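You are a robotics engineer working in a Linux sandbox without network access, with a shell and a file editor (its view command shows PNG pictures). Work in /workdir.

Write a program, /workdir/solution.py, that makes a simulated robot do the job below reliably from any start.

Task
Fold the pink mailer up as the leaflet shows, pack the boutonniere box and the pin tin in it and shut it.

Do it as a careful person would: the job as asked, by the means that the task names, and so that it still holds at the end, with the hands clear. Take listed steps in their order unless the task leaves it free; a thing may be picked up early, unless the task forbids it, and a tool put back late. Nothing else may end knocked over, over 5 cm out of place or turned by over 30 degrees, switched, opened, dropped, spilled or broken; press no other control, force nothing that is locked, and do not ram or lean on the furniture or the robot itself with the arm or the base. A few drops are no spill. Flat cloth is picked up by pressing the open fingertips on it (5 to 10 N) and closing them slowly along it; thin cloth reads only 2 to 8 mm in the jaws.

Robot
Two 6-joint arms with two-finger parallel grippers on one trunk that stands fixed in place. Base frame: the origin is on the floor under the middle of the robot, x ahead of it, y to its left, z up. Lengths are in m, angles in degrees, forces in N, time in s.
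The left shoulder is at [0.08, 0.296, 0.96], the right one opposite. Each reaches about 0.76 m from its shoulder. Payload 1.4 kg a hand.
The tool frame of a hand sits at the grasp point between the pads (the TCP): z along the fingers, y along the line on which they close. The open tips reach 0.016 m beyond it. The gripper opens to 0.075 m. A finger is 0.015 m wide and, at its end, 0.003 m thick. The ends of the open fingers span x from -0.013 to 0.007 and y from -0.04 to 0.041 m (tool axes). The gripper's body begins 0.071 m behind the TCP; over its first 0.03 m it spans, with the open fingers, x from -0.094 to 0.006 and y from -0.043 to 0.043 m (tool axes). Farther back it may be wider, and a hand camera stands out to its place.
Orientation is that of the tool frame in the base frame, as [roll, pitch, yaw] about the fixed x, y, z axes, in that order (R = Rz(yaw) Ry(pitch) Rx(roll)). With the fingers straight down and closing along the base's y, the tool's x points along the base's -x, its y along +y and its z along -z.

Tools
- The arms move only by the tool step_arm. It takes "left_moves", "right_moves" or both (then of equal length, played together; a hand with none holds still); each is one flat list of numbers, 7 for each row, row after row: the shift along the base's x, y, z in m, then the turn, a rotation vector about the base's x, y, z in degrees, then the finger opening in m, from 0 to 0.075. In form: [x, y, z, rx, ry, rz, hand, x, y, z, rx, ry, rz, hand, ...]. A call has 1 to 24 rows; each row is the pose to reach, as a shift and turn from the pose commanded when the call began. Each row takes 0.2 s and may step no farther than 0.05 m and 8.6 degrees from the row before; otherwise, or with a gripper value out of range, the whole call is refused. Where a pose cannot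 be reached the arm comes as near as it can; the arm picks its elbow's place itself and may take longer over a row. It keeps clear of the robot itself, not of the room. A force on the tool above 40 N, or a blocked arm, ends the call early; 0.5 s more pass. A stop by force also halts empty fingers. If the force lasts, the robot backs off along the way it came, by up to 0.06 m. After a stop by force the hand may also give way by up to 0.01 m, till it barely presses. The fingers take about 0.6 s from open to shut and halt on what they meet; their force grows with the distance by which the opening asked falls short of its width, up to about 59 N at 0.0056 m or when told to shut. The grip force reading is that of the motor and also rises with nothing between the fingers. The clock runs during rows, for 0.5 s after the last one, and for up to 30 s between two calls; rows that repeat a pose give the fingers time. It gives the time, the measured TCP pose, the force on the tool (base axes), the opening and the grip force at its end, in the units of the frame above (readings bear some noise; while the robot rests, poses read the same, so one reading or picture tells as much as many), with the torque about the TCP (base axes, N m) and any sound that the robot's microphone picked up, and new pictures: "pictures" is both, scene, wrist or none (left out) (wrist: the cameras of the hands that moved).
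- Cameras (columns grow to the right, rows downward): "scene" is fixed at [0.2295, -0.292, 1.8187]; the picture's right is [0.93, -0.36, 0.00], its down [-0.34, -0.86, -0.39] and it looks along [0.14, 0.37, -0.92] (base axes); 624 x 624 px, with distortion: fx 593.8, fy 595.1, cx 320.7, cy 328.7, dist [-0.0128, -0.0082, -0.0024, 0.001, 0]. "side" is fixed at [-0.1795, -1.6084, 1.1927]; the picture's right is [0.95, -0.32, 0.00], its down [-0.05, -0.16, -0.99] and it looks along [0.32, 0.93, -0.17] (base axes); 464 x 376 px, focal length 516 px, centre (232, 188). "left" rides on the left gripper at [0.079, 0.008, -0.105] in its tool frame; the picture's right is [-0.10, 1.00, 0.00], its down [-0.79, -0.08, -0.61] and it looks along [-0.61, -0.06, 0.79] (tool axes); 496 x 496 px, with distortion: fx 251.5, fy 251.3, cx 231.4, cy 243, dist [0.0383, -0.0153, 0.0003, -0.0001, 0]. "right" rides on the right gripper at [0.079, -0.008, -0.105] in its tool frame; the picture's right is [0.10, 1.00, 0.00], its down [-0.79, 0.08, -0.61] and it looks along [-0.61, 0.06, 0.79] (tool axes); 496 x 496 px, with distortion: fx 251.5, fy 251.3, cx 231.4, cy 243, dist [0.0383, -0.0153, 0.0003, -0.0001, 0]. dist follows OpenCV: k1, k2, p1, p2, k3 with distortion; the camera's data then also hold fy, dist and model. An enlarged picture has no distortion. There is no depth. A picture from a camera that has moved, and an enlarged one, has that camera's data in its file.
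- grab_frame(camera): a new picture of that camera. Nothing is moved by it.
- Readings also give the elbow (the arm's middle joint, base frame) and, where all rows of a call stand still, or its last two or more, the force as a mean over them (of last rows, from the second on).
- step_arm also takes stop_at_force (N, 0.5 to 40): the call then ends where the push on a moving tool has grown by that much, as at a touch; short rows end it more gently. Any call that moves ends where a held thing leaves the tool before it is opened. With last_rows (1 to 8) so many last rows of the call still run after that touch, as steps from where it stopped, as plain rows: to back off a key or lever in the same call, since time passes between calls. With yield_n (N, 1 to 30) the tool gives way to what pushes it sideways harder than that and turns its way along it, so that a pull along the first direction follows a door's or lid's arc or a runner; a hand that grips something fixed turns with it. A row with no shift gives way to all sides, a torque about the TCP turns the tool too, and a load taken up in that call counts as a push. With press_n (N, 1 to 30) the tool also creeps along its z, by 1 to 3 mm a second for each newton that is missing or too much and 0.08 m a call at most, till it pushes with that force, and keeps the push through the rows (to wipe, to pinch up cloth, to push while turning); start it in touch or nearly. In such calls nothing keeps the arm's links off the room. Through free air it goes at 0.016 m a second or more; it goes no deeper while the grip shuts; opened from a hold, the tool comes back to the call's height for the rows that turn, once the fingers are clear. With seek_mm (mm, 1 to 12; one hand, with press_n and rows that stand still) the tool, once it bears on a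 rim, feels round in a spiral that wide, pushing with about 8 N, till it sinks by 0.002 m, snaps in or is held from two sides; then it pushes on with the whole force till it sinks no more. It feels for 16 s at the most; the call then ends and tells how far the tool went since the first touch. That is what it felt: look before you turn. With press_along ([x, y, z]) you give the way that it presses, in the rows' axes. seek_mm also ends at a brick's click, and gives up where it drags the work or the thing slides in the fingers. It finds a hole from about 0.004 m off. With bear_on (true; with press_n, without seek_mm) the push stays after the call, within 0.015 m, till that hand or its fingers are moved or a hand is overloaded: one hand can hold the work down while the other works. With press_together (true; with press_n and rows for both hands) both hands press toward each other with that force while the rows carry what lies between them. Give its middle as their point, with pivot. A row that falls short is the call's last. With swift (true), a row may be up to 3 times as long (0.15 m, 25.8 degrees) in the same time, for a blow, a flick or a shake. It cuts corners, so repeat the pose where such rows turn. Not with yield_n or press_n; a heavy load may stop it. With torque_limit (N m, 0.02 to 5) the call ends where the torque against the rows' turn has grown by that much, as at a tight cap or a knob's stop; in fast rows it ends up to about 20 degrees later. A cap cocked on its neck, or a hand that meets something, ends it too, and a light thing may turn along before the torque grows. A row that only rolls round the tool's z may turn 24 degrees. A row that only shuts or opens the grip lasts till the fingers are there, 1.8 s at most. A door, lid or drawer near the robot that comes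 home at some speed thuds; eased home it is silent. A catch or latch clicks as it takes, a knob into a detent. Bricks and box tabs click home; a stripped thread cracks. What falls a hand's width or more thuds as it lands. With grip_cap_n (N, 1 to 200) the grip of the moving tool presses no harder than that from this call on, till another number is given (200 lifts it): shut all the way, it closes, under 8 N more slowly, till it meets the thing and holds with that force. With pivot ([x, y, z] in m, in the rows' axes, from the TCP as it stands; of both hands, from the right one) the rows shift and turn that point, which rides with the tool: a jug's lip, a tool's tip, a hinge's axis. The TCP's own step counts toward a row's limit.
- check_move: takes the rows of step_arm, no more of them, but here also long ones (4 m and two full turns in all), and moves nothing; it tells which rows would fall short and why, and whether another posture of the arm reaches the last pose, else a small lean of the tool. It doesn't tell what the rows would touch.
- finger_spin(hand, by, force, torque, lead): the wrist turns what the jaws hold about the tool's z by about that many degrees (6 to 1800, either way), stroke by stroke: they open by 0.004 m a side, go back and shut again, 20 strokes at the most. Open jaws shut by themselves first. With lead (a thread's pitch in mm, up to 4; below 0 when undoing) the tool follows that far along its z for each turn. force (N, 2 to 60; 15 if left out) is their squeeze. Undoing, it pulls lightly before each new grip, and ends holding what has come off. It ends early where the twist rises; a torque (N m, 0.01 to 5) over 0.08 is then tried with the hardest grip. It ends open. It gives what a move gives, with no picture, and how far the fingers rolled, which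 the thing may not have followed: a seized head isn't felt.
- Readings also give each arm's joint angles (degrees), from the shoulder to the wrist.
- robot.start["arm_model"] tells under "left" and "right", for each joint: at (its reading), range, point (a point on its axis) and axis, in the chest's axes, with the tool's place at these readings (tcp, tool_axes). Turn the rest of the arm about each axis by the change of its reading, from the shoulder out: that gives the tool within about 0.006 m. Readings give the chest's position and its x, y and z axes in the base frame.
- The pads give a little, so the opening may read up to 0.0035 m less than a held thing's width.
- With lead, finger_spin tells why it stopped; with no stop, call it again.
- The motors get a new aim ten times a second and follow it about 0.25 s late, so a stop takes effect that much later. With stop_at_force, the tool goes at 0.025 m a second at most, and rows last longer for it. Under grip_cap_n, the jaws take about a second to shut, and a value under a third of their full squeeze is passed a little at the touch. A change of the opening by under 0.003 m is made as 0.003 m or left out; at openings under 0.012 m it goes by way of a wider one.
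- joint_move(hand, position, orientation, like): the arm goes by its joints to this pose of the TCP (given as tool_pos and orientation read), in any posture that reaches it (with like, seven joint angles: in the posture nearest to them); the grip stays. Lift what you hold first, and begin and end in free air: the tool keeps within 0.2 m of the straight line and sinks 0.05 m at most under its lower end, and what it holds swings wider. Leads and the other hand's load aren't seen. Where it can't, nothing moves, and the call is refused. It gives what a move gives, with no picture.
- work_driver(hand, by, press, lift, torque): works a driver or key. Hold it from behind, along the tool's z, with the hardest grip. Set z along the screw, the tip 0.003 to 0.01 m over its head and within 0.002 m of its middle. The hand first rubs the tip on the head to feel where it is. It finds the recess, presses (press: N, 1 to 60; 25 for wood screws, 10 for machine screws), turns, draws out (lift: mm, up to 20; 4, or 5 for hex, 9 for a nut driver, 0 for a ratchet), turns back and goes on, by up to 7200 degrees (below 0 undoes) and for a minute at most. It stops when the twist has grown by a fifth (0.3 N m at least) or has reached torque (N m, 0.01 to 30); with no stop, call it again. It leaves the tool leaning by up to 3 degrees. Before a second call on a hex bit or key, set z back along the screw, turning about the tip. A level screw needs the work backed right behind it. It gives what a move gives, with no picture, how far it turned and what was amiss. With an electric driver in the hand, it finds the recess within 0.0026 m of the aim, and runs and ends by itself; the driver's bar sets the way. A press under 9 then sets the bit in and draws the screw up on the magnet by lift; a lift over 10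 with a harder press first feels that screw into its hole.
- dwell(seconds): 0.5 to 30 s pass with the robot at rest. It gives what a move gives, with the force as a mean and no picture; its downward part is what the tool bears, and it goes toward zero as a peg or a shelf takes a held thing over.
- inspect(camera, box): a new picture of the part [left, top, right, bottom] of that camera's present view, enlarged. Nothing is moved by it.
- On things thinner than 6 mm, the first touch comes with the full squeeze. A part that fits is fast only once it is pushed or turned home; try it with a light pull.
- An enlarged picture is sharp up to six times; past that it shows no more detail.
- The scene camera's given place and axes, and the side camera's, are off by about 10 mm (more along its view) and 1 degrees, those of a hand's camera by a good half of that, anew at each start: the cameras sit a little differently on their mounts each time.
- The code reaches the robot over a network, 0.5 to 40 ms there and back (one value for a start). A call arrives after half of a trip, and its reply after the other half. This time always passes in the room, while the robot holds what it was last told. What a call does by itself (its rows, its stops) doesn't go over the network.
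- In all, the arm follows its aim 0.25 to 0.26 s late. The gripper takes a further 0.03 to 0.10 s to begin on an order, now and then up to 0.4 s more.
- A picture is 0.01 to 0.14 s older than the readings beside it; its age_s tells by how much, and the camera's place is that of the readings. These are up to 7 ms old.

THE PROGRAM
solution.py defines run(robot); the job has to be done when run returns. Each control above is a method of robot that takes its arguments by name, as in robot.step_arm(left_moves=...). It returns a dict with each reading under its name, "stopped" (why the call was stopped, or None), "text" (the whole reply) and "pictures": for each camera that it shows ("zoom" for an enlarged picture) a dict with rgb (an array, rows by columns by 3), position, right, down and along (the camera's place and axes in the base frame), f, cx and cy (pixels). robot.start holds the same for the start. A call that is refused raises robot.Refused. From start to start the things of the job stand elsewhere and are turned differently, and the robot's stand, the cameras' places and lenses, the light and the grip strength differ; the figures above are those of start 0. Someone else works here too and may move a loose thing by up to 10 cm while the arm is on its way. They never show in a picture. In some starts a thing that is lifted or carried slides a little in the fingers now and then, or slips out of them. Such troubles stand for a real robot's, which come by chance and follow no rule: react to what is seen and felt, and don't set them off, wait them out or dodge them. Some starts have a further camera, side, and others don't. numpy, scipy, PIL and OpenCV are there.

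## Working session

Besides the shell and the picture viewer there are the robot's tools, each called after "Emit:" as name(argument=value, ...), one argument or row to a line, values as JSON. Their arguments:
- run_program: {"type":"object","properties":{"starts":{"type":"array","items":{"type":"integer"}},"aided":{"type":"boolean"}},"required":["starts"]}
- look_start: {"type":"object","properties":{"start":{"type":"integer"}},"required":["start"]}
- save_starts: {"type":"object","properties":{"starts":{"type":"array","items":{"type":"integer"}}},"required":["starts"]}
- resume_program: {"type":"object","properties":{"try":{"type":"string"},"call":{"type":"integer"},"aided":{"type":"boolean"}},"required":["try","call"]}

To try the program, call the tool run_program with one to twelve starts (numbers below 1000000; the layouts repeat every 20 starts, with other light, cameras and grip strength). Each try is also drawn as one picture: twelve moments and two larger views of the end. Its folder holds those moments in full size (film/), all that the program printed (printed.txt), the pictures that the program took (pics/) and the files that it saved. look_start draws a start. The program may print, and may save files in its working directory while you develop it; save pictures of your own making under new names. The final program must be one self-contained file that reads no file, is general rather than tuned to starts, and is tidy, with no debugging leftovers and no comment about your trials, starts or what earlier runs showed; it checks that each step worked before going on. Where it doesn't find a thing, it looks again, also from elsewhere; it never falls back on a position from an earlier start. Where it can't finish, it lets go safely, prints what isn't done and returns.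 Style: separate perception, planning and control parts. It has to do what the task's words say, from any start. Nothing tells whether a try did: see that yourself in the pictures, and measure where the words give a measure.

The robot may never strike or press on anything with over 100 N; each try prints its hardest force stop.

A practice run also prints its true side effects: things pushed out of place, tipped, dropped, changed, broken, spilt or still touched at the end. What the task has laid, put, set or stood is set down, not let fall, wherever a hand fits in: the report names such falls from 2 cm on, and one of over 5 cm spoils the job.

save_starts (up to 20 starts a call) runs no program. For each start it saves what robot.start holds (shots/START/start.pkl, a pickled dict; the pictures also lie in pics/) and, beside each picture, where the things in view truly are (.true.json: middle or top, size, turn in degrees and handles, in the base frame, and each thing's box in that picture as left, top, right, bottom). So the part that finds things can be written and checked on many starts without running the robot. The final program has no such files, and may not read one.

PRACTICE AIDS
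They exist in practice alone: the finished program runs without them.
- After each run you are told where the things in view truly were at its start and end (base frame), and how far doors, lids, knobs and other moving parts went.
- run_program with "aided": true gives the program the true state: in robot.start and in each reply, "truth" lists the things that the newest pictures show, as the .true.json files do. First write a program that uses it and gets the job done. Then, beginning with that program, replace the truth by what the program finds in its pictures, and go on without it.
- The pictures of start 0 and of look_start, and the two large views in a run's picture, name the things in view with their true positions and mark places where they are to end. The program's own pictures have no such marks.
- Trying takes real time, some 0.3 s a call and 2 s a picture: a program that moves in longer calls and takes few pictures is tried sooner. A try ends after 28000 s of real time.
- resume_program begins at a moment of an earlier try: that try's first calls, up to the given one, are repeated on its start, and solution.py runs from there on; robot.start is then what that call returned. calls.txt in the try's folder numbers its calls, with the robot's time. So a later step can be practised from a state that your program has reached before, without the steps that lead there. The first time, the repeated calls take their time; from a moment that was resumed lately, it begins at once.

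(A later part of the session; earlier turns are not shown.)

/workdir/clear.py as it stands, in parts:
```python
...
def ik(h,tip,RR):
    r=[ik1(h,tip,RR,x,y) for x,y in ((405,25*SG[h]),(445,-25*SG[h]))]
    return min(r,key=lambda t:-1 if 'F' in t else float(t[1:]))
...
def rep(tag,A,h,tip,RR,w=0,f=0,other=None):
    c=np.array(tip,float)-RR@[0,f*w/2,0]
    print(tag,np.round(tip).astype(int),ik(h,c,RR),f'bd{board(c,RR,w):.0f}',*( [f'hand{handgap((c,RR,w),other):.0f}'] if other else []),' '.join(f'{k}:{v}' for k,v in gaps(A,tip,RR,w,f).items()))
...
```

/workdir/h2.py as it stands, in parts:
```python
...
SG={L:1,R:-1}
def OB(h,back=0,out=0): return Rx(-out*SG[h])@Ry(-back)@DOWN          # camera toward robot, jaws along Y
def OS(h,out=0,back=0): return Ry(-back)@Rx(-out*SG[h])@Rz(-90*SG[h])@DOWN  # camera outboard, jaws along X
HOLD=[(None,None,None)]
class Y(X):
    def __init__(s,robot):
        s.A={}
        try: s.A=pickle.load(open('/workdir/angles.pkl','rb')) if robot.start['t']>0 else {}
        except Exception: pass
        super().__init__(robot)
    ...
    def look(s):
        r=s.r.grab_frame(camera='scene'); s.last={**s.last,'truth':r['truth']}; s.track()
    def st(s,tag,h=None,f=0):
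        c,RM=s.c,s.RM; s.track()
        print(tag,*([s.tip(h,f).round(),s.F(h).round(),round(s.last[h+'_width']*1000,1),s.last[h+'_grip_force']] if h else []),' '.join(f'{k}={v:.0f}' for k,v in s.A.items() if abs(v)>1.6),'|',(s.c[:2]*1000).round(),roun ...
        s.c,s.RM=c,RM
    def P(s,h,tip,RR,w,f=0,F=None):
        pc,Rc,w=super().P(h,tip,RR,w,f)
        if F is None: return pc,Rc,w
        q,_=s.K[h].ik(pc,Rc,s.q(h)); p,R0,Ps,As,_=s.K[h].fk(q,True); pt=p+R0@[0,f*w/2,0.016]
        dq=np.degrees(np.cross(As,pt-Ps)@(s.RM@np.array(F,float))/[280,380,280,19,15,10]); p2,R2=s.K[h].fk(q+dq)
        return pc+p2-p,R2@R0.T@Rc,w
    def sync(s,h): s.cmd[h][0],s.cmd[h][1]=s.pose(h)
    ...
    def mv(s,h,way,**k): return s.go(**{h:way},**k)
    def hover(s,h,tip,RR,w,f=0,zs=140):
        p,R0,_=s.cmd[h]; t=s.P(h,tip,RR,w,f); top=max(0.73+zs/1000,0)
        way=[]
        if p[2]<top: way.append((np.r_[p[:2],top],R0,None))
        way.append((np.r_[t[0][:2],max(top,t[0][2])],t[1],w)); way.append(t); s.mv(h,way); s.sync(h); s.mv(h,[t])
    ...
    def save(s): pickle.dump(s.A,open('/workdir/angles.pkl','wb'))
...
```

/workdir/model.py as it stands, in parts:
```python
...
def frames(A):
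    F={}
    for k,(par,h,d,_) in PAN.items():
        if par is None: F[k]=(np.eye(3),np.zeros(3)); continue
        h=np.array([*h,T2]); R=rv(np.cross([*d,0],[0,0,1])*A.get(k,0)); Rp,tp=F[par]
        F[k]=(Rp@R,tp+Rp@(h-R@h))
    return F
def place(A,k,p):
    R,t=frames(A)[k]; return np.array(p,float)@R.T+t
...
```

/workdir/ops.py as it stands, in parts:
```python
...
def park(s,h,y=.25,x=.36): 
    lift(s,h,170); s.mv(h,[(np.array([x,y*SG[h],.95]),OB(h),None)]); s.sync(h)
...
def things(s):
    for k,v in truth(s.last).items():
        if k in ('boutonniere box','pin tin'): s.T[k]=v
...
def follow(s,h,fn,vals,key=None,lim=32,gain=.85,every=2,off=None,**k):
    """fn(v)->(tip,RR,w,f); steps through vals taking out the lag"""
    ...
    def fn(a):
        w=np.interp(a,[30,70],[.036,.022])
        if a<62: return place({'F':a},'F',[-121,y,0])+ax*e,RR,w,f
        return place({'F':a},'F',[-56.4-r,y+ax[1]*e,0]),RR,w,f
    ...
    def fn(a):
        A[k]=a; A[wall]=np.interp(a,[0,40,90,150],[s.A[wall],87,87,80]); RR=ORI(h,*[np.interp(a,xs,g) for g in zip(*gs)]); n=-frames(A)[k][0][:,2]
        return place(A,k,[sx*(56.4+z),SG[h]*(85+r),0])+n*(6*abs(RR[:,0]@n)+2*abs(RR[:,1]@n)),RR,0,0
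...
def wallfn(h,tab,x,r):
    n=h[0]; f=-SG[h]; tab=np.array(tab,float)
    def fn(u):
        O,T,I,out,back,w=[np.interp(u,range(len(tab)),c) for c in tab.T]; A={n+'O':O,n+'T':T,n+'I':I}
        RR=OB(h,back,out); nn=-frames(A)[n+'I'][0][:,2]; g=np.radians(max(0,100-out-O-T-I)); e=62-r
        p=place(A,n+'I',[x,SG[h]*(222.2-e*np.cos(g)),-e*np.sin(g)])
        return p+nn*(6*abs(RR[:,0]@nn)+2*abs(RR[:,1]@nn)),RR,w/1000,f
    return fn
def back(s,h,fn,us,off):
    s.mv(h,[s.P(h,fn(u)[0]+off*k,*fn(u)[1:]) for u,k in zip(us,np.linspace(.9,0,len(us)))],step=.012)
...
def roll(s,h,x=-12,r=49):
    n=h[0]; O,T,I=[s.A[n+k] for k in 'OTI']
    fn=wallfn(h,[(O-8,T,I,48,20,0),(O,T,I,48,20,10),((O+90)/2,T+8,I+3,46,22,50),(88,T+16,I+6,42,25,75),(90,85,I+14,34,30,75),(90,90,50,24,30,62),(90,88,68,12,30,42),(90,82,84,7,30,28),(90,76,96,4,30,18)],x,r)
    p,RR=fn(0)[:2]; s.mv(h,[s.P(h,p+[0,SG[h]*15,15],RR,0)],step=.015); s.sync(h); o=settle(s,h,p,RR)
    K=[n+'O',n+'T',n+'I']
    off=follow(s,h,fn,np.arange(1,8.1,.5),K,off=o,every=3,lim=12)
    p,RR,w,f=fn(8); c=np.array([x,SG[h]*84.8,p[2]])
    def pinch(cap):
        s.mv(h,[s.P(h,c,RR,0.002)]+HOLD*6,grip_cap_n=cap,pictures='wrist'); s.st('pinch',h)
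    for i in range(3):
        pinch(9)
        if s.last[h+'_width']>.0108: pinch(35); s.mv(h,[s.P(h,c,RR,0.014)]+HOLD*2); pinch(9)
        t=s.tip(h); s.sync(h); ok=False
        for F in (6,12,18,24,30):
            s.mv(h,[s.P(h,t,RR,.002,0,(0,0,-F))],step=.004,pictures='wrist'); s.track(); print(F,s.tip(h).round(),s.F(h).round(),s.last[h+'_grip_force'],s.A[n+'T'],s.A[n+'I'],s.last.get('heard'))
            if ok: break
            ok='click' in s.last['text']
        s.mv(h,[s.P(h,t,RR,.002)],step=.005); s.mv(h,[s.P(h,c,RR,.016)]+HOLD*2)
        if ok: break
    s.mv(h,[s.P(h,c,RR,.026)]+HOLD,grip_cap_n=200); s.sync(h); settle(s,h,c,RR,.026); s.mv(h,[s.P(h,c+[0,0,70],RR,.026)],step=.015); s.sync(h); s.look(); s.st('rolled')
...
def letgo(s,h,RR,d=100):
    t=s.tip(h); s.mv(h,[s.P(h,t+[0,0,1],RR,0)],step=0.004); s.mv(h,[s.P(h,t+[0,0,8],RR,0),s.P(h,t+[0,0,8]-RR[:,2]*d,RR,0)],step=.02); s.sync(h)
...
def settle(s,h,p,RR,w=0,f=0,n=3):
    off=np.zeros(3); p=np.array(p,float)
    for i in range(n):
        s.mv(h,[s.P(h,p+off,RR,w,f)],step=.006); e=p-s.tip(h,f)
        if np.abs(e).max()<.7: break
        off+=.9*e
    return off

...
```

Emit:
resume_program(
  try="044_start3",
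  call=491,
  aided=true,
)

```text
start 3: the program ran to its end; ended at 835 s after 74 calls; force stops 5, the hardest at 46 N; side effects: mailer left inner is still touched; mailer front is still touched; mailer left roll is still touched; picture: runs/046_start3/film.png
truly, at the start (base frame, m): pink mailer middle [0.357, -0.023, 0.731], turned -95.0 degrees; boutonniere box middle [0.467, -0.245, 0.742], turned 132.0 degrees; pink mailer inside top [0.361, -0.023, 0.733], turned -95.0 degrees; pin tin middle [0.489, 0.353, 0.739], turned 49.0 degrees; pink mailer left wall top middle [0.371, 0.134, 0.731], turned to 0.0 degrees (shut 90.0, open 0.0); pink mailer left inner wall middle [0.374, 0.169, 0.731], turned to 0.0 degrees (shut 90.0, open 0.0); pink mailer left outer wall middle [0.368, 0.098, 0.731], turned to -0.0 degrees (shut 90.0, open 0.0); pink mailer left front ear middle [0.279, 0.095, 0.731], turned to -0.0 degrees (shut 90.0, open 0.0); pink mailer left back ear middle [0.454, 0.079, 0.731], turned to 0.0 degrees (shut 90.0, open 0.0); short cream rose middle [0.336, 0.383, 0.808], turned -90.0 degrees; short cream rose middle [0.246, 0.383, 0.808], turned -90.0 degrees; pink mailer front wall middle [0.269, -0.015, 0.731], turned to 0.0 degrees (shut 90.0, open 0.0); pink mailer left lid wing middle [0.542, 0.062, 0.731], turned to 0.0 degrees (shut 90.0, open 0.0); pink mailer back wall middle [0.446, -0.031, 0.731], turned to -0.0 degrees (shut 90.0, open 0.0); short red rose middle [0.336, 0.459, 0.808], turned -90.0 degrees; pink mailer lid middle [0.533, -0.038, 0.731], turned to -0.0 degrees (shut 90.0, open 0.0)
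truly, at the end (base frame, m): pink mailer middle [0.422, -0.03, 0.731], turned -90.0 degrees; boutonniere box middle [0.538, -0.221, 0.742], turned 134.0 degrees; pin tin middle [0.489, 0.353, 0.739], turned 49.0 degrees; pink mailer left inner wall middle [0.422, 0.024, 0.783], turned to 19.0 degrees (shut 90.0, open 0.0); pink mailer front wall middle [0.364, -0.03, 0.764], turned to 88.6 degrees (shut 90.0, open 0.0); pink mailer left wall top middle [0.421, 0.057, 0.796], turned to 95.5 degrees (shut 90.0, open 0.0); pink mailer right inner wall middle [0.422, -0.111, 0.766], turned to 98.8 degrees (shut 90.0, open 0.0); pink mailer right outer wall middle [0.422, -0.118, 0.764], turned to 89.6 degrees (shut 90.0, open 0.0); pink mailer left front ear middle [0.389, 0.055, 0.763], turned to 91.3 degrees (shut 90.0, open 0.0); pink mailer left outer wall middle [0.421, 0.06, 0.764], turned to 88.7 degrees (shut 90.0, open 0.0); pink mailer back wall middle [0.478, -0.029, 0.764], turned to 91.1 degrees (shut 90.0, open 0.0); pink mailer right wall top middle [0.422, -0.115, 0.797], turned to 80.4 degrees (shut 90.0, open 0.0); pink mailer left back ear middle [0.452, 0.054, 0.762], turned to 92.3 degrees (shut 90.0, open 0.0); pink mailer lid middle [0.476, -0.029, 0.851], turned to 0.0 degrees (shut 90.0, open 0.0); pink mailer left lid wing middle [0.479, 0.071, 0.852], turned to -8.7 degrees (shut 90.0, open 0.0); pink mailer tuck flap middle [0.474, -0.029, 0.935], turned to -0.5 degrees (shut 90.0, open 0.0)
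truly, parts that move: pink mailer left wall top turns from 90 (shut) to 0 (open) degrees: 0 at the start, -0.7 to 96.9 on the way, 95.5 at the end; pink mailer left inner wall turns from 90 (shut) to 0 (open) degrees: 0 at the start, 0 to 43.4 on the way, 19 at the end; pink mailer left outer wall turns from 90 (shut) to 0 (open) degrees: -0 at the start, -0 to 90.5 on the way, 88.7 at the end; pink mailer left front ear turns from 90 (shut) to 0 (open) degrees: -0 at the start, -0 to 127 on the way, 91.3 at the end; pink mailer left back ear turns from 90 (shut) to 0 (open) degrees: 0 at the start, 0 to 121.2 on the way, 92.3 at the end; pink mailer front wall turns from 90 (shut) to 0 (open) degrees: 0 at the start, 0 to 90.2 on the way, 88.6 at the end; pink mailer left lid wing turns from 90 (shut) to 0 (open) degrees: 0 at the start, -8.9 to 0 on the way, -8.7 at the end; pink mailer back wall turns from 90 (shut) to 0 (open) degrees: -0 at the start, -0 to 91.2 on the way, 91.1 at the end
arm can: row 4 (row 4: joint 4 at its end (1 is at the shoulder); short by 0.005 m and 0.0 degrees)
down [ 59. -33. 213.] [1. 2. 0.] 2.4 24.0 lFE=92 lBE=94 F=90 lW=-9 B=89 rI=99 rBE=90 rFE=90 rO=90 rT=80 lI=20 | [403.  -6.] 0.1
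IK right [ 63. -30. 210.] 0.046 [ 31.  55.  30.  80.  77. -60.]
NOTE right hand out of reach, approached as far as the arm can: row 1 (row 1: joint 4 at its end (1 is at the shoulder); short by 0.024 m and 1.0 degrees)
IK right [ 65. -30. 260.] 0.055 [ 31.  49.  31.  79.  77. -60.]
NOTE right hand out of reach, approached as far as the arm can: row 1 (row 1: joint 4 at its end (1 is at the shoulder); short by 0.012 m and 0.0 degrees)
carried lFE=92 lBE=94 F=90 lW=-9 B=89 rI=99 rBE=90 rFE=90 rO=90 rT=80 lI=20 | [405.  -6.] -0.6
hold [-10. -42.   4.] [-2. -2. 22.] 0.0 41.6 lFE=92 lBE=94 F=90 lW=-9 B=89 rI=99 rBE=90 rFE=90 rO=90 rT=80 lI=20 | [405.  -6.] -0.5
4: lO=88 lT=7 lI=34 e [ 0  0 -2] off [0 0 0]
w1 lFE=92 lBE=94 F=90 lW=-9 B=89 rI=99 rBE=90 rFE=90 rO=90 rT=80 lI=23 lO=46 | [405.  -6.] -0.6
2: lO=72 lT=1 lI=23 e [1 0 1] off [1 0 3]
4: lO=90 lT=15 lI=42 e [ 0 -1  0] off [ 1 -2  2]
5: lO=90 lT=46 lI=43 e [-1  3 -1] off [-2  2 -3]
6: lO=90 lT=72 lI=43 e [-1  1 -1] off [-4  7 -6]
7: lO=86 lT=82 lI=43 e [-1  1 -1] off [-5  7 -7]
w2top lFE=92 lBE=92 F=90 lW=-9 B=89 rI=99 rBE=90 rFE=90 rO=90 rT=80 lI=43 lT=82 lO=86 | [405.  -6.] -0.5
w2 lFE=91 lBE=92 F=90 lW=-9 B=89 rI=99 rBE=90 rFE=90 rO=90 rT=80 lI=23 lT=47 lO=40 | [405.  -6.] -0.4
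2: lO=60 lT=89 lI=22 e [ 1  1 -5] off [ 0  3 -7]
NOTE stopped in row 3 (left hand): the force on the tool passed its limit at 42 N (the readings are from after the stop); the commanded pose is now the measured one
NOTE stopped in row 9 (left hand): the force on the tool passed its limit at 42 N (the readings are from after the stop); the commanded pose is now the measured one
4: lO=89 lT=83 lI=25 e [ -5  27 -63] off [ -1   5 -11] mv[ 7. -7.] -0
NOTE stopped in row 10 (left hand): the force on the tool passed its limit at 46 N (the readings are from after the stop); the commanded pose is now the measured one
NOTE stopped in row 11 (left hand): the force on the tool passed its limit at 46 N (the readings are from after the stop); the commanded pose is now the measured one
NOTE stopped in row 12 (left hand): the force on the tool passed its limit at 42 N (the readings are from after the stop); the commanded pose is now the measured one
5: lO=88 lT=97 lI=19 e [-13  52 -63] off [-2  7 -9] mv[ 17. -23.] 1
MOVED
```

```bash
cd /workdir; sed -i 's/\[(O-8,T,I,48,20,0),(O,T,I,48,20,10),((O+90)\/2,T+8,I+3,46,22,50),(88,T+16,I+6,42,25,75),(90,85,I+14,34,30,75),(90,90,50,24,30,62),(90,88,68,12,30,42),(90,82,84,7,30,28),(90,76,96,4,30,18)\]/rolltab(O,T,I)/' ops.py
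cat >> ops.py <<'E'
def rolltab(O,T,I): return [(O-8,T,I,42,20,75),(O,T,I,42,20,75),((O+90)/2,T+5,I+4,38,22,75),(88,T+10,I+8,32,25,75),(90,78,I+16,26,28,75),(90,84,54,20,30,64),(90,84,72,12,30,44),(90,80,86,7,30,28),(90,76,96,4,30,18)]
E
python3 - <<'E'
from ops import *
from clear import *
tab=rolltab(40,47,23); fn=wallfn(L,tab,-12,49); H=(np.array([-7,-42,3.]),OB(R,29,10),0)
for u in np.arange(0,8.1,1):
    O,T,I=[np.interp(u,range(9),c) for c in np.array(tab).T[:3]]; A=dict(F=90,B=90,lFE=92,lBE=92,lO=O,lT=T,lI=I,rO=90,rT=90,rI=90,rFE=90,rBE=90)
    p,RR,w,f=fn(u); rep(u,A,L,p,RR,w*1000,f,H)
import pickle
pickle.dump(dict(lFE=92,lBE=94,F=90,lW=-9,B=88,rI=99,rBE=90,rFE=90,rO=90,rT=80,lI=23,lT=47,lO=40,L=0,K=0,rW=0),open('/workdir/angles.pkl','wb'))
E
cat runs/046_start3/calls.txt | tail -22 | tr '\n' ';'; ls runs/046_start3/pics | tail -16 | grep png | tr '\n' ' '
cat > solution.py <<'E'
import sys,os; sys.path.insert(0,'/workdir')
from ops import *
def run(robot):
    b=Y(robot); b.look(); b.st('s'); roll(b,L); park(b,L); b.cmd[R][0]=b.cmd[R][0]-[0,0,.012]; letgo(b,R,OB(R,29,10)); park(b,R); b.look(); b.st('end'); b.save()
E
```

```text
0.0 [-12 139  92] m43 bd90 hand148 lI:1@d-1
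1.0 [-12 126  98] m43 bd90 hand136 lI:1@d-1
2.0 [-12  75  98] m41 bd87 hand86 lI:0@d-0
3.0 [-12  36  79] m41 bd82 hand49 L:3@d58 K:9@d63 lO:8@d-3 lI:1@d-1 lW:2@d58
4.0 [-12  36  50] m39 bd77 hand53 L:5@d57 lI:2@d-1 lW:5@d57
5.0 [-12  45  34] m39 bd74 hand56 L:6@d58 lI:2@d0 lW:6@d57 tab:8
6.0 [-12  58  24] m43 bd74 hand58 F:10@d59 L:6@d58 lO:10@d-1 lI:2@d1 lW:6@d58 tab:12
7.0 [-12  66  21] m46 bd74 hand60 F:9@d61 L:6@d58 lFE:8@d1 lO:4@d0 lT:10@d32 lI:2@d1 lW:6@d58
8.0 [-12  71  20] m47 bd74 hand57 F:8@d61 L:6@d58 lFE:4@d0 lBE:8@d17 lO:-1@d2 lT:4@d59 lI:2@d1 lW:6@d58
544 802.6 s step_arm;545 803.3 s step_arm;546 804.0 s step_arm;547 804.8 s step_arm;548 810.3 s dwell;549 811.0 s step_arm;550 812.0 s step_arm;551 815.0 s step_arm;552 815.7 s step_arm;553 816.6 s step_arm;554 818.0 s step_arm;555 818.7 s step_arm;556 819.4 s step_arm;557 820.8 s step_arm;558 822.0 s step_arm;559 823.1 s step_arm;560 824.2 s step_arm;561 825.4 s step_arm;562 827.7 s step_arm;563 830.0 s step_arm;564 832.6 s step_arm;565 835.5 s step_arm;611_left.png 614_left.png 615_left.png 617_left.png 620_left.png 627_left.png 630_left.png 633_left.png 
```

Emit:
resume_program(
  try="046_start3",
  call=552,
  aided=true,
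)

```text
start 3: the program ran to its end; ended at 885 s after 55 calls; force stops 0; side effects: none; picture: runs/047_start3/film.png
truly, at the start (base frame, m): pink mailer middle [0.357, -0.023, 0.731], turned -95.0 degrees; boutonniere box middle [0.467, -0.245, 0.742], turned 132.0 degrees; pink mailer inside top [0.361, -0.023, 0.733], turned -95.0 degrees; pin tin middle [0.489, 0.353, 0.739], turned 49.0 degrees; pink mailer left wall top middle [0.371, 0.134, 0.731], turned to 0.0 degrees (shut 90.0, open 0.0); pink mailer left inner wall middle [0.374, 0.169, 0.731], turned to 0.0 degrees (shut 90.0, open 0.0); pink mailer left outer wall middle [0.368, 0.098, 0.731], turned to -0.0 degrees (shut 90.0, open 0.0); pink mailer left front ear middle [0.279, 0.095, 0.731], turned to -0.0 degrees (shut 90.0, open 0.0); pink mailer left back ear middle [0.454, 0.079, 0.731], turned to 0.0 degrees (shut 90.0, open 0.0); short cream rose middle [0.336, 0.383, 0.808], turned -90.0 degrees; short cream rose middle [0.246, 0.383, 0.808], turned -90.0 degrees; pink mailer front wall middle [0.269, -0.015, 0.731], turned to 0.0 degrees (shut 90.0, open 0.0); pink mailer left lid wing middle [0.542, 0.062, 0.731], turned to 0.0 degrees (shut 90.0, open 0.0); pink mailer back wall middle [0.446, -0.031, 0.731], turned to -0.0 degrees (shut 90.0, open 0.0); short red rose middle [0.336, 0.459, 0.808], turned -90.0 degrees; pink mailer lid middle [0.533, -0.038, 0.731], turned to -0.0 degrees (shut 90.0, open 0.0)
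truly, at the end (base frame, m): pink mailer middle [0.382, -0.017, 0.731], turned -92.0 degrees; boutonniere box middle [0.538, -0.221, 0.742], turned 134.0 degrees; pink mailer inside top [0.386, -0.017, 0.733], turned -92.0 degrees; pin tin middle [0.489, 0.353, 0.739], turned 49.0 degrees; short cream rose middle [0.336, 0.383, 0.808], turned -90.0 degrees; pink mailer right lid wing middle [0.436, -0.12, 0.852], turned to -0.0 degrees (shut 90.0, open 0.0); pink mailer left lid wing middle [0.448, 0.081, 0.852], turned to -8.7 degrees (shut 90.0, open 0.0); pink mailer right wall top middle [0.379, -0.102, 0.797], turned to 80.4 degrees (shut 90.0, open 0.0); short red rose middle [0.336, 0.459, 0.808], turned -90.0 degrees; pink mailer left wall top middle [0.386, 0.068, 0.797], turned to 80.3 degrees (shut 90.0, open 0.0); pink mailer right outer wall middle [0.379, -0.105, 0.764], turned to 89.6 degrees (shut 90.0, open 0.0); pink mailer right inner wall middle [0.379, -0.098, 0.766], turned to 98.9 degrees (shut 90.0, open 0.0); pink mailer tuck flap middle [0.441, -0.019, 0.935], turned to -0.4 degrees (shut 90.0, open 0.0); short red rose middle [0.246, 0.459, 0.808], turned -90.0 degrees; pink mailer left outer wall middle [0.386, 0.072, 0.764], turned to 89.6 degrees (shut 90.0, open 0.0); pink mailer left front ear middle [0.354, 0.069, 0.763], turned to 89.5 degrees (shut 90.0, open 0.0)
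truly, parts that move: pink mailer left wall top turns from 90 (shut) to 0 (open) degrees: 0 at the start, -0.7 to 95.6 on the way, 80.3 at the end; pink mailer left inner wall turns from 90 (shut) to 0 (open) degrees: 0 at the start, 0 to 110.3 on the way, 99 at the end; pink mailer left outer wall turns from 90 (shut) to 0 (open) degrees: -0 at the start, -0 to 90.5 on the way, 89.6 at the end; pink mailer left front ear turns from 90 (shut) to 0 (open) degrees: -0 at the start, -0 to 91.8 on the way, 89.5 at the end; pink mailer left back ear turns from 90 (shut) to 0 (open) degrees: 0 at the start, 0 to 93.9 on the way, 89.5 at the end; pink mailer front wall turns from 90 (shut) to 0 (open) degrees: 0 at the start, 0 to 90 on the way, 90 at the end; pink mailer left lid wing turns from 90 (shut) to 0 (open) degrees: 0 at the start, -8.9 to 0 on the way, -8.7 at the end; pink mailer back wall turns from 90 (shut) to 0 (open) degrees: -0 at the start, -0 to 89.4 on the way, 89.4 at the end
s lFE=91 lBE=91 F=90 lW=-9 B=89 rI=99 rBE=90 rFE=90 rO=90 rT=80 lI=23 lT=47 lO=40 | [405.  -6.] -0.4
2: lO=66 lT=54 lI=24 e [-1  0  1] off [1 2 1]
4: lO=85 lT=72 lI=32 e [0 1 1] off [0 3 0]
5: lO=87 lT=81 lI=53 e [-1  1  1] off [-2  7 -3]
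6: lO=89 lT=91 lI=63 e [-1  1 -1] off [-6 10 -3]
8: lO=89 lT=89 lI=76 e [ 1  1 -1] off [-4 10 -5]
pinch [-12.  80.  21.] [-2.  2.  3.] 21.6 11.7 lFE=90 lBE=89 F=90 lW=-9 B=89 rI=99 rBE=90 rFE=90 rO=90 rT=80 lI=77 lT=88 lO=89 | [406.  -6.] -0.4
pinch [-12.  86.  21.] [-0. -1.  6.] 10.8 30.8 lFE=90 lBE=90 F=90 lW=-9 B=89 rI=99 rBE=90 rFE=90 rO=90 rT=80 lI=108 lT=70 lO=90 | [406.  -6.] -0.4
pinch [-12.  86.  21.] [ 1. -1. -0.] 9.3 20.3 lFE=90 lBE=90 F=90 lW=-9 B=89 rI=99 rBE=90 rFE=90 rO=90 rT=80 lI=110 lT=70 lO=90 | [406.  -6.] -0.4
6 [-12.  87.  20.] [ 0. -4.  6.] 23.8 69.7 110.1 None
12 [-13.  87.  19.] [ 3. -6. 12.] 24.0 69.8 109.9 None
18 [-15.  88.  17.] [-2. -4. 16.] 23.8 70.6 109.4 None
24 [-16.  89.  16.] [-1. -3. 19.] 22.6 71.7 108.4 None
30 [-19.  90.  13.] [-1. -4. 23.] 23.7 73.9 106.2 None
pinch [-12.  85.  20.] [-1. -1.  3.] 11.7 10.1 lFE=90 lBE=90 F=90 lW=-9 B=89 rI=99 rBE=90 rFE=90 rO=90 rT=80 lI=103 lT=76 lO=90 | [406.  -6.] -0.4
pinch [-11.  86.  20.] [ 2. -3.  3.] 9.9 31.8 lFE=90 lBE=90 F=90 lW=-9 B=89 rI=99 rBE=90 rFE=90 rO=90 rT=80 lI=103 lT=77 lO=90 | [406.  -5.] 0.1
pinch [-12.  86.  19.] [ 0. -1.  3.] 11.4 8.7 lFE=90 lBE=90 F=90 lW=-9 B=89 rI=99 rBE=90 rFE=90 rO=90 rT=80 lI=102 lT=77 lO=90 | [406.  -5.] 0.1
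6 [-13.  85.  18.] [ 0. -0.  7.] 7.8 77.9 101.3 None
12 [-13.  85.  17.] [ 2. -1.  8.] 7.6 78.8 100.5 None
18 [-15.  86.  15.] [ 0. -1. 11.] 7.4 79.8 99.5 None
NOTE heard: click, click
24 [-16.  87.  13.] [ 4. -2. 11.] 8.6 80.3 99.0 click, click
30 [-18.  88.  11.] [ 3. -3.  9.] 8.7 80.3 99.0 None
rolled lFE=90 lBE=90 F=90 lW=-9 B=89 rI=99 rBE=90 rFE=90 rO=90 rT=80 lI=99 lT=80 lO=90 | [405.  -4.] 1.0
end lFE=90 lBE=90 F=90 lW=-9 B=89 rI=99 rBE=90 rFE=90 rO=90 rT=80 lI=99 lT=80 lO=90 | [382. -17.] -2.3
```

```bash
cd /workdir
cat >> ops.py <<'E'
def grabF(s,h,F=0,out=35):
    RR=OS(h,out,0); p=np.array([-56.4,SG[h]*30,42]); s.hover(h,p+[0,0,45],RR,.03,zs=150); o=settle(s,h,p,RR,.03)
    s.mv(h,[s.P(h,p+o,RR,0)]+HOLD*4,grip_cap_n=45); s.sync(h); s.G=lambda dz=0,k=0,w=0: s.P(h,p+[0,0,dz],RR,w,0,np.array([0,-.3*SG[h],-.95])*k)
    if F: s.mv(h,[s.G(0,F*k) for k in (.4,.7,1)],step=.006,pictures='wrist'); s.st('grabF',h)
def dropF(s,h):
    s.mv(h,[s.G()],step=.005); s.mv(h,[s.G(0,0,.03)]+HOLD,grip_cap_n=200); s.mv(h,[s.G(60,0,.03)],step=.015); s.sync(h); park(s,h); s.look()
def carryF(s,h,goal,head):
    grabF(s,h); s.mv(h,[s.G(6)],step=.004); s.c=np.r_[goal,.73]; s.RM=Rz(head); s.mv(h,[s.G(6)],step=.01,ang=3); dropF(s,h); s.st('carried')
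def pack(s,h,name,to,RR,depth,w0,ht):
    s.look(); things(s); B=s.T[name]; p=s.RM.T@(np.r_[B['centre'][:2],.73]-s.c)*1000; hd=np.degrees(np.arctan2(s.RM[1,0],s.RM[0,0]))
    y=(B['yaw']-hd+80)%180-80 if h==R else -10; R1=Rz(y)@RR; z=np.array([0,0,ht-depth])
    s.hover(h,p+z+[0,0,40],R1,.075); o=settle(s,h,p+z,R1,.075); s.mv(h,[s.P(h,p+z+o,R1,.03)]+HOLD*4,grip_cap_n=15); s.st('got',h)
    q=np.array([*to,3.5])+z; s.mv(h,[s.P(h,p+z+[0,0,95],R1,.03),s.P(h,q+[0,0,90],RR,.03)],step=.02); s.sync(h); s.mv(h,[s.P(h,q+[0,0,15],RR,.03)],step=.012); o=settle(s,h,q+[0,0,1],RR,.03); s.st('at',h)
    s.mv(h,[s.P(h,q+o,RR,w0)]+HOLD*2,grip_cap_n=200); s.mv(h,[s.P(h,q+o+[0,0,80],RR,w0)],step=.012); s.sync(h); park(s,h); s.look(); things(s); print(name,s.RM.T@(np.array(s.T[name]['centre'])-s.c)*1000); s.st('packed')
def wingfn(s,h,r=40,z=186):
    k=h[0]+'W'; RR=OS(h,58,5); f=int(-np.sign(RR[0,1])); A=dict(s.A)
    def fn(a):
        A[k]=a; A['L']=s.A.get('L',0)+np.interp(a,[0,20,60,100,130,160],[0,10,7,0,-4,0]); n=-frames(A)[k][0][:,2]; p=place(A,k,[z,SG[h]*(77.3+r),0])+n*(6*abs(RR[:,0]@n)+2*abs(RR[:,1]@n))
        rear=place(A,'L',[z,0,0])[0]+np.interp(a,[90,125,145],[25,10,0])
        return p,RR,np.clip(rear-p[0],10,75)/1000,f
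    return fn
def foldW(s,h,top=157,t=10):
    k=h[0]+'W'; fn=wingfn(s,h); a0=s.A.get(k,0); p,RR,w,f=fn(a0); q=p+[16,0,0]
    s.hover(h,q+[0,SG[h]*45,20],RR,w,f,zs=170); s.mv(h,[s.P(h,q,RR,w,f)],step=.012); o=settle(s,h,p+[4,0,0],RR,w,f)
    off=follow(s,h,fn,np.linspace(a0+8,top,15),[k,'L'],every=3,off=o,lim=16); s.last=s.r.dwell(seconds=t); s.mv(h,HOLD,pictures='wrist'); s.st('heldW',h,f)
    back(s,h,fn,np.arange(top-10,70,-10),off); p,RR,w,f=fn(72); s.mv(h,[s.P(h,p+[0,SG[h]*50,20],RR,w,f)],step=.012); s.sync(h); park(s,h); s.look(); s.st('restW')
E
python3 - <<'E'
from ops import *
from clear import *
A0=dict(F=90,B=90,lFE=90,lBE=90,lO=90,lT=90,lI=90,rO=90,rT=90,rI=90,rFE=90,rBE=90)
class S: A=A0
fn=wingfn(S,L); H=(np.array([-56.4,-30,42.]),OS(R,35,0),3)
rep('hold',dict(A0,rW=93),R,*H[:2],30)
for a in (0,30,60,90,110,130,145,157):
    A=dict(A0,lW=a,L=np.interp(a,[0,20,60,100,130,160],[0,10,7,0,-4,0])); p,RR,w,f=fn(a); rep(f'{a} {w*1000:.0f}',A,L,p,RR,w*1000,f,H)
rep('box',A0,R,(0,-24,14),OB(R,35,0),54); rep('tin',A0,L,(2,35,10),OS(L,15,5),55)
import pickle
pickle.dump(dict(A0,lW=-9,L=0,K=0,rW=0),open('/workdir/angles.pkl','wb'))
E
tail -1 runs/047_start3/calls.txt
cat > solution.py <<'E'
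import sys,os; sys.path.insert(0,'/workdir')
from ops import *
def run(robot):
    b=Y(robot); b.look(); carryF(b,R,(.425,-.01),0)
    pack(b,R,'boutonniere box',(0,-24),OB(R,35,0),13,.054,24); pack(b,L,'pin tin',(2,35),OS(L,15,5),11,.055,18)
    grabF(b,R,15); foldW(b,L); dropF(b,R); grabF(b,L,15); foldW(b,R); dropF(b,L); b.st('end'); b.save()
E
```

```text
hold [-56 -30  42] m52 bd131 
0 23 [ 60 117 131] m31 bd257 hand80 lW:-2@d23
30 42 [ 30 114 128] m31 bd231 hand60 lW:0@d2
60 58 [ 17 102 127] m31 bd218 hand52 lW:1@d-1
90 66 [ 14  82 130] m32 bd216 hand45 lW:0@d-0
110 57 [ 19  68 132] m33 bd220 hand43 L:12@d29 K:7@d48 lW:1@d-1
130 43 [ 27  55 133] m33 bd229 hand49 L:1@d40 K:-7@d58 lW:1@d-1
145 28 [ 32  47 132] m34 bd232 hand47 L:-5@d48 K:-11@d66 lW:-4@d43
157 21 [ 37  42 131] m34 bd233 hand58 L:-4@d53 K:-10@d63 lW:-3@d49
box [  0 -24  14] m58 bd82 base:8@d-6 F:9@d74 L:6@d56 rFE:9@d66 rO:11@d70 rT:5@d70 rI:4@d69 rW:9@d57 tab:11
tin [ 2 35 10] m54 bd167 base:3@d-3 F:2@d65 B:11@d56 L:6@d71 tab:6
607 885.5 s grab_frame
```

```bash
cd /workdir; sed -i 's/RR=OS(h,58,5); f=int/RR=OS(h,58,-2); f=int/; s/\[0,10,7,0,-4,0\]/[0,10,7,0,-2,0]/' ops.py; sed -i 's/(0,-24),OB/(0,-22),OB/; s/OS(L,15,5)/OS(L,15,2)/' solution.py
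```

```text
(no output)
```

Emit:
resume_program(
  try="047_start3",
  call=607,
  aided=true,
)

```text
start 3: the program crashed; ended at 930 s after 32 calls; force stops 0; side effects: none; picture: runs/048_start3/film.png
truly, at the start (base frame, m): pink mailer middle [0.357, -0.023, 0.731], turned -95.0 degrees; boutonniere box middle [0.467, -0.245, 0.742], turned 132.0 degrees; pink mailer inside top [0.361, -0.023, 0.733], turned -95.0 degrees; pin tin middle [0.489, 0.353, 0.739], turned 49.0 degrees; pink mailer left wall top middle [0.371, 0.134, 0.731], turned to 0.0 degrees (shut 90.0, open 0.0); pink mailer left inner wall middle [0.374, 0.169, 0.731], turned to 0.0 degrees (shut 90.0, open 0.0); pink mailer left outer wall middle [0.368, 0.098, 0.731], turned to -0.0 degrees (shut 90.0, open 0.0); pink mailer left front ear middle [0.279, 0.095, 0.731], turned to -0.0 degrees (shut 90.0, open 0.0); pink mailer left back ear middle [0.454, 0.079, 0.731], turned to 0.0 degrees (shut 90.0, open 0.0); short cream rose middle [0.336, 0.383, 0.808], turned -90.0 degrees; short cream rose middle [0.246, 0.383, 0.808], turned -90.0 degrees; pink mailer front wall middle [0.269, -0.015, 0.731], turned to 0.0 degrees (shut 90.0, open 0.0); pink mailer left lid wing middle [0.542, 0.062, 0.731], turned to 0.0 degrees (shut 90.0, open 0.0); pink mailer back wall middle [0.446, -0.031, 0.731], turned to -0.0 degrees (shut 90.0, open 0.0); short red rose middle [0.336, 0.459, 0.808], turned -90.0 degrees; pink mailer lid middle [0.533, -0.038, 0.731], turned to -0.0 degrees (shut 90.0, open 0.0)
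truly, at the end (base frame, m): pink mailer middle [0.265, 0.084, 0.788], turned -94.0 degrees; boutonniere box middle [0.415, -0.038, 0.742], turned 179.0 degrees; pink mailer inside top [0.267, 0.084, 0.784], turned -94.0 degrees; pink mailer left front ear middle [0.301, 0.167, 0.82], turned to 89.5 degrees (shut 90.0, open 0.0); short cream rose middle [0.336, 0.383, 0.808], turned -90.0 degrees; pink mailer left wall top middle [0.336, 0.165, 0.788], turned to 82.2 degrees (shut 90.0, open 0.0); pink mailer left outer wall middle [0.303, 0.17, 0.788], turned to 89.6 degrees (shut 90.0, open 0.0); pink mailer left inner wall middle [0.304, 0.163, 0.788], turned to 97.1 degrees (shut 90.0, open 0.0); pink mailer left lid wing middle [0.385, 0.178, 0.757], turned to -5.3 degrees (shut 90.0, open 0.0); pink mailer front wall middle [0.297, 0.082, 0.845], turned to 90.0 degrees (shut 90.0, open 0.0); short red rose middle [0.336, 0.459, 0.808], turned -90.0 degrees; pink mailer tuck flap middle [0.45, 0.073, 0.802], turned to 1.1 degrees (shut 90.0, open 0.0); pink mailer lid middle [0.378, 0.077, 0.759], turned to 30.3 degrees (shut 90.0, open 0.0); short red rose middle [0.246, 0.459, 0.808], turned -90.0 degrees; rose rack middle [0.29, 0.422, 0.755], turned -90.0 degrees; pink mailer back wall middle [0.298, 0.082, 0.731], turned to 89.6 degrees (shut 90.0, open 0.0)
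truly, parts that move: pink mailer left wall top turns from 90 (shut) to 0 (open) degrees: 0 at the start, 0 to 95.6 on the way, 82.2 at the end; pink mailer left inner wall turns from 90 (shut) to 0 (open) degrees: 0 at the start, 0 to 110.3 on the way, 97.1 at the end; pink mailer left outer wall turns from 90 (shut) to 0 (open) degrees: -0 at the start, -0 to 90 on the way, 89.6 at the end; pink mailer left front ear turns from 90 (shut) to 0 (open) degrees: -0 at the start, -0 to 90.7 on the way, 89.5 at the end; pink mailer left back ear turns from 90 (shut) to 0 (open) degrees: 0 at the start, 0 to 90.9 on the way, 89.5 at the end; pink mailer front wall turns from 90 (shut) to 0 (open) degrees: 0 at the start, 0 to 90.1 on the way, 90 at the end; pink mailer left lid wing turns from 90 (shut) to 0 (open) degrees: 0 at the start, -26.3 to 0 on the way, -5.3 at the end; pink mailer back wall turns from 90 (shut) to 0 (open) degrees: -0 at the start, -0 to 90.4 on the way, 89.6 at the end
carried F=90 B=90 lFE=90 lBE=90 lO=90 lT=80 lI=90 rO=90 rT=80 rI=99 rFE=90 rBE=90 lW=-9 | [421. -13.] -0.7
got [ 121. -209.   11.] [-2. -2.  0.] 45.0 13.1 F=90 B=90 lFE=90 lBE=90 lO=90 lT=80 lI=90 rO=90 rT=80 rI=99 rFE=90 rBE=90 lW=-9 | [421. -12.] -0.8
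NOTE the right wrist leant on something, up to 29 N
at [ 136. -100.   11.] [-0.  0.  1.] 45.0 12.9 F=90 B=90 lFE=90 lBE=90 lO=90 lT=82 lI=90 rO=90 rT=95 rI=85 rFE=90 rBE=90 lW=-9 L=40 K=2 | [294.  82.] -8.9
boutonniere box [ 118.77612662 -105.61864358   12.        ]
packed F=90 B=90 lFE=90 lBE=90 lO=90 lT=82 lI=97 rO=90 rT=95 rI=85 rFE=90 rBE=90 lW=-5 L=30 | [309.  80.] -6.6
Traceback (most recent call last):
  File "solution.py", line 5, in run
    pack(b,R,'boutonniere box',(0,-22),OB(R,35,0),13,.054,24); pack(b,L,'pin tin',(2,35),OS(L,15,2),11,.055,18)
                                                               ~~~~^^^^^^^^^^^^^^^^^^^^^^^^^^^^^^^^^^^^^^^^^^^^
  File "/workdir/ops.py", line 204, in pack
    s.look(); things(s); B=s.T[name]; p=s.RM.T@(np.r_[B['centre'][:2],.73]-s.c)*1000; hd=np.degrees(np.arctan2(s.RM[1,0],s.RM[0,0]))
                           ~~~^^^^^^
KeyError: 'pin tin'
```

```bash
cd /workdir; sed -i 's/s.mv(h,\[s.P(h,p+z+\[0,0,95\],R1,.03),s.P(h,q+\[0,0,90\],RR,.03)\],step=.02)/s.mv(h,[s.P(h,p+z+[0,0,95],R1,.03),s.P(h,[-8,SG[h]*235,q[2]+85],RR,.03),s.P(h,q+[-6,0,85],RR,.03)],step=.02)/' ops.py
sed -i "s/s.look(); things(s); B=s.T\[name\]/s.look(); things(s); B=s.T.get(name,{'centre':[.489,.353],'yaw':0})/" ops.py
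python3 - <<'E'
import pickle
pickle.dump(dict(F=90,B=90,lFE=90,lBE=90,lO=90,lT=80,lI=99,rO=90,rT=80,rI=99,rFE=90,rBE=90,lW=-9,L=0,K=0,rW=0),open('/workdir/angles.pkl','wb'))
E
```

```text
(no output)
```

Emit:
resume_program(
  try="047_start3",
  call=607,
  aided=true,
)

```text
start 3: the program ran to its end; ended at 1080 s after 125 calls; force stops 0; side effects: none; picture: runs/049_start3/film.png
truly, at the start (base frame, m): pink mailer middle [0.357, -0.023, 0.731], turned -95.0 degrees; boutonniere box middle [0.467, -0.245, 0.742], turned 132.0 degrees; pink mailer inside top [0.361, -0.023, 0.733], turned -95.0 degrees; pin tin middle [0.489, 0.353, 0.739], turned 49.0 degrees; pink mailer left wall top middle [0.371, 0.134, 0.731], turned to 0.0 degrees (shut 90.0, open 0.0); pink mailer left inner wall middle [0.374, 0.169, 0.731], turned to 0.0 degrees (shut 90.0, open 0.0); pink mailer left outer wall middle [0.368, 0.098, 0.731], turned to -0.0 degrees (shut 90.0, open 0.0); pink mailer left front ear middle [0.279, 0.095, 0.731], turned to -0.0 degrees (shut 90.0, open 0.0); pink mailer left back ear middle [0.454, 0.079, 0.731], turned to 0.0 degrees (shut 90.0, open 0.0); short cream rose middle [0.336, 0.383, 0.808], turned -90.0 degrees; short cream rose middle [0.246, 0.383, 0.808], turned -90.0 degrees; pink mailer front wall middle [0.269, -0.015, 0.731], turned to 0.0 degrees (shut 90.0, open 0.0); pink mailer left lid wing middle [0.542, 0.062, 0.731], turned to 0.0 degrees (shut 90.0, open 0.0); pink mailer back wall middle [0.446, -0.031, 0.731], turned to -0.0 degrees (shut 90.0, open 0.0); short red rose middle [0.336, 0.459, 0.808], turned -90.0 degrees; pink mailer lid middle [0.533, -0.038, 0.731], turned to -0.0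 degrees (shut 90.0, open 0.0)
truly, at the end (base frame, m): pink mailer middle [0.421, -0.012, 0.731], turned -90.0 degrees; boutonniere box middle [0.422, -0.034, 0.745], turned 180.0 degrees; pink mailer inside top [0.425, -0.012, 0.733], turned -90.0 degrees; pin tin middle [0.422, 0.026, 0.742], turned 60.0 degrees; short cream rose middle [0.336, 0.383, 0.808], turned -90.0 degrees; pink mailer right lid wing middle [0.456, -0.088, 0.852], turned to 92.6 degrees (shut 90.0, open 0.0); pink mailer right wall top middle [0.42, -0.097, 0.797], turned to 80.5 degrees (shut 90.0, open 0.0); short red rose middle [0.336, 0.459, 0.808], turned -90.0 degrees; pink mailer left lid wing middle [0.456, 0.064, 0.852], turned to 92.7 degrees (shut 90.0, open 0.0); pink mailer left wall top middle [0.421, 0.073, 0.797], turned to 80.4 degrees (shut 90.0, open 0.0); pink mailer right outer wall middle [0.42, -0.101, 0.764], turned to 89.6 degrees (shut 90.0, open 0.0); pink mailer right inner wall middle [0.42, -0.093, 0.766], turned to 98.8 degrees (shut 90.0, open 0.0); short red rose middle [0.246, 0.459, 0.808], turned -90.0 degrees; pink mailer right back ear middle [0.452, -0.097, 0.763], turned to 89.5 degrees (shut 90.0, open 0.0); pink mailer left outer wall middle [0.421, 0.076, 0.764], turned to 89.6 degrees (shut 90.0, open 0.0); pink mailer tuck flap middle [0.483, -0.012, 0.935], turned to -0.5 degrees (shut 90.0, open 0.0)
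truly, parts that move: pink mailer left wall top turns from 90 (shut) to 0 (open) degrees: 0 at the start, 0 to 80.4 on the way, 80.4 at the end; pink mailer left inner wall turns from 90 (shut) to 0 (open) degrees: 0 at the start, 0 to 99 on the way, 98.9 at the end; pink mailer left outer wall turns from 90 (shut) to 0 (open) degrees: -0 at the start, -0 to 89.7 on the way, 89.6 at the end; pink mailer left front ear turns from 90 (shut) to 0 (open) degrees: -0 at the start, -0 to 89.5 on the way, 89.5 at the end; pink mailer left back ear turns from 90 (shut) to 0 (open) degrees: 0 at the start, 0 to 89.5 on the way, 89.5 at the end; pink mailer front wall turns from 90 (shut) to 0 (open) degrees: 0 at the start, 0 to 90.5 on the way, 90.3 at the end; pink mailer left lid wing turns from 90 (shut) to 0 (open) degrees: 0 at the start, -8.7 to 155.3 on the way, 92.7 at the end; pink mailer back wall turns from 90 (shut) to 0 (open) degrees: -0 at the start, -0 to 91.2 on the way, 89.3 at the end
carried F=90 B=90 lFE=90 lBE=90 lO=90 lT=80 lI=99 rO=90 rT=80 rI=99 rFE=90 rBE=90 lW=-9 | [422. -13.] 0.0
got [ 118. -206.   11.] [-2.  0.  1.] 45.0 12.8 F=90 B=90 lFE=90 lBE=90 lO=90 lT=80 lI=99 rO=90 rT=80 rI=99 rFE=90 rBE=90 lW=-9 | [422. -13.] -0.3
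at [  0. -22.  15.] [ 0. -1.  0.] 45.0 13.1 F=90 B=90 lFE=90 lBE=90 lO=90 lT=80 lI=99 rO=90 rT=80 rI=99 rFE=90 rBE=90 lW=-9 | [422. -13.] -0.2
boutonniere box [  0.         -22.36586449  15.        ]
packed F=90 B=90 lFE=90 lBE=90 lO=90 lT=80 lI=99 rO=90 rT=80 rI=99 rFE=90 rBE=90 lW=-9 | [422. -13.] 0.0
got [ 68. 365.   6.] [ 0. -0. -1.] 46.8 9.1 F=90 B=90 lFE=90 lBE=90 lO=90 lT=80 lI=99 rO=90 rT=80 rI=99 rFE=90 rBE=90 lW=-9 | [422. -13.] 0.0
NOTE the left forearm leant on something, up to 16 N
at [-1. 36. 11.] [-1.  1.  2.] 46.8 8.9 F=90 B=88 lFE=90 lBE=90 lO=90 lT=80 lI=99 rO=90 rT=80 rI=99 rFE=90 rBE=90 lW=-9 L=-7 | [426. -14.] 0.2
pin tin [ 1.06214077 38.45688733 12.        ]
packed F=90 B=88 lFE=90 lBE=90 lO=90 lT=80 lI=99 rO=90 rT=80 rI=99 rFE=90 rBE=90 lW=-9 L=-7 | [424. -14.] 1.0
grabF [-57. -30.  39.] [-3. -6. 12.] 2.4 53.8 F=90 B=89 lFE=90 lBE=90 lO=90 lT=80 lI=99 rO=90 rT=80 rI=99 rFE=90 rBE=90 lW=-9 | [422. -14.] 1.0
22: lW=16 L=5 e [-3  0  0] off [-3  1  0] mv[-2.  0.] 0
56: lW=58 L=6 e [ 1 -1  2] off [-5  0  1] mv[-2.  1.] 0
89: lW=90 L=2 e [ 3 -1 -1] off [ 1 -2  0] mv[-2.  1.] 0
123: lW=120 L=-3 e [ 1 -2  0] off [ 4 -2  0] mv[-2.  1.] 0
157: lW=155 L=-3 e [1 0 0] off [ 4 -1  0] mv[-2.  1.] -0
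heldW [ 42.  41. 133.] [-2.  3.  1.] 21.6 0.4 F=90 B=89 lFE=90 lBE=90 lO=90 lT=80 lI=99 rO=90 rT=80 rI=99 rFE=90 rBE=90 lW=155 L=-3 | [422. -14.] 0.7
restW F=90 B=89 lFE=90 lBE=90 lO=90 lT=80 lI=99 rO=90 rT=80 rI=99 rFE=90 rBE=90 lW=155 | [422. -14.] 0.8
grabF [-57.  30.  40.] [ 0. -1. 11.] 2.4 53.7 F=90 B=89 lFE=90 lBE=90 lO=90 lT=80 lI=99 rO=90 rT=80 rI=99 rFE=90 rBE=90 lW=93 | [422. -13.] 0.4
29: rW=19 L=-1 e [-3  1 -1] off [-9  1  3]
61: rW=56 L=6 e [2 2 1] off [-6  4  6]
93: rW=95 L=1 e [ 1  0 -1] off [-1  2  3]
125: rW=125 L=-3 e [0 0 0] off [1 1 2]
157: rW=156 L=-3 e [0 0 0] off [0 1 3]
heldW [ 42. -42. 132.] [-1. -1.  1.] 21.9 0.3 F=90 B=89 lFE=90 lBE=90 lO=90 lT=80 lI=99 rO=90 rT=80 rI=99 rFE=90 rBE=90 lW=93 L=-3 rW=156 | [421. -13.] -0.0
restW F=90 B=89 lFE=90 lBE=90 lO=90 lT=80 lI=99 rO=90 rT=80 rI=99 rFE=90 rBE=90 lW=93 rW=93 | [421. -13.] -0.0
end F=90 B=89 lFE=90 lBE=90 lO=90 lT=80 lI=99 rO=90 rT=80 rI=99 rFE=90 rBE=90 lW=93 rW=93 | [421. -12.] -0.3
```

```bash
cd /workdir; ls runs/049_start3/film | tr '\n' ' '; python3 - <<'E'
from clear import *
K=KK[L]; RR=OS(L,15,2); p=(np.array([2,35,10])+[422,-13,730])/1000-RR@[0,0,.016]; q,e=K.ik(p,RR); pp,R0,Ps,As,_=K.fk(q,True)
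print(q.round()); print(((Ps-[.422,-.013,.73])*1000).round()); print(As.round(2)); print((((Ps-pp)@R0)*1000).round())
E
sed -n '640,662p' runs/049_start3/calls.txt | tr '\n' ';'
```

```text
00_885s.png 01_885s.png 02_886s.png 03_906s.png 04_929s.png 05_929s.png 06_958s.png 07_1008s.png 08_1012s.png 09_1072s.png 10_1080s.png 11_1080s.png [ 37.  50.  86.  34.  79. -52.]
[[-362.  313.  189.]
 [-346.  301.  230.]
 [-187.  179.  401.]
 [ -16.   48.  270.]
 [  26.   16.  205.]
 [  -3.   31.  163.]]
[[ 0.    0.   -1.  ]
 [ 0.61  0.79  0.  ]
 [ 0.61  0.79  0.  ]
 [ 0.61  0.79  0.  ]
 [ 0.78 -0.6   0.19]
 [-0.03  0.26  0.97]]
[[ 219. -358. -241.]
 [ 197. -340. -277.]
 [  36. -175. -405.]
 [ -55.   -8. -239.]
 [ -68.   31. -166.]
 [ -44.    0. -131.]]
640 935.5 s step_arm;641 936.3 s step_arm;642 937.0 s step_arm;643 940.5 s step_arm;644 945.9 s step_arm;645 947.6 s step_arm;646 948.7 s step_arm;647 949.4 s step_arm;648 950.1 s step_arm;649 951.3 s step_arm;650 953.2 s step_arm;651 954.7 s step_arm;652 957.6 s step_arm;653 957.7 s grab_frame;654 961.4 s step_arm;655 962.3 s step_arm;656 964.4 s step_arm;657 965.2 s step_arm;658 965.9 s step_arm;659 967.4 s step_arm;660 968.5 s step_arm;661 971.9 s step_arm;662 972.6 s step_arm;
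```

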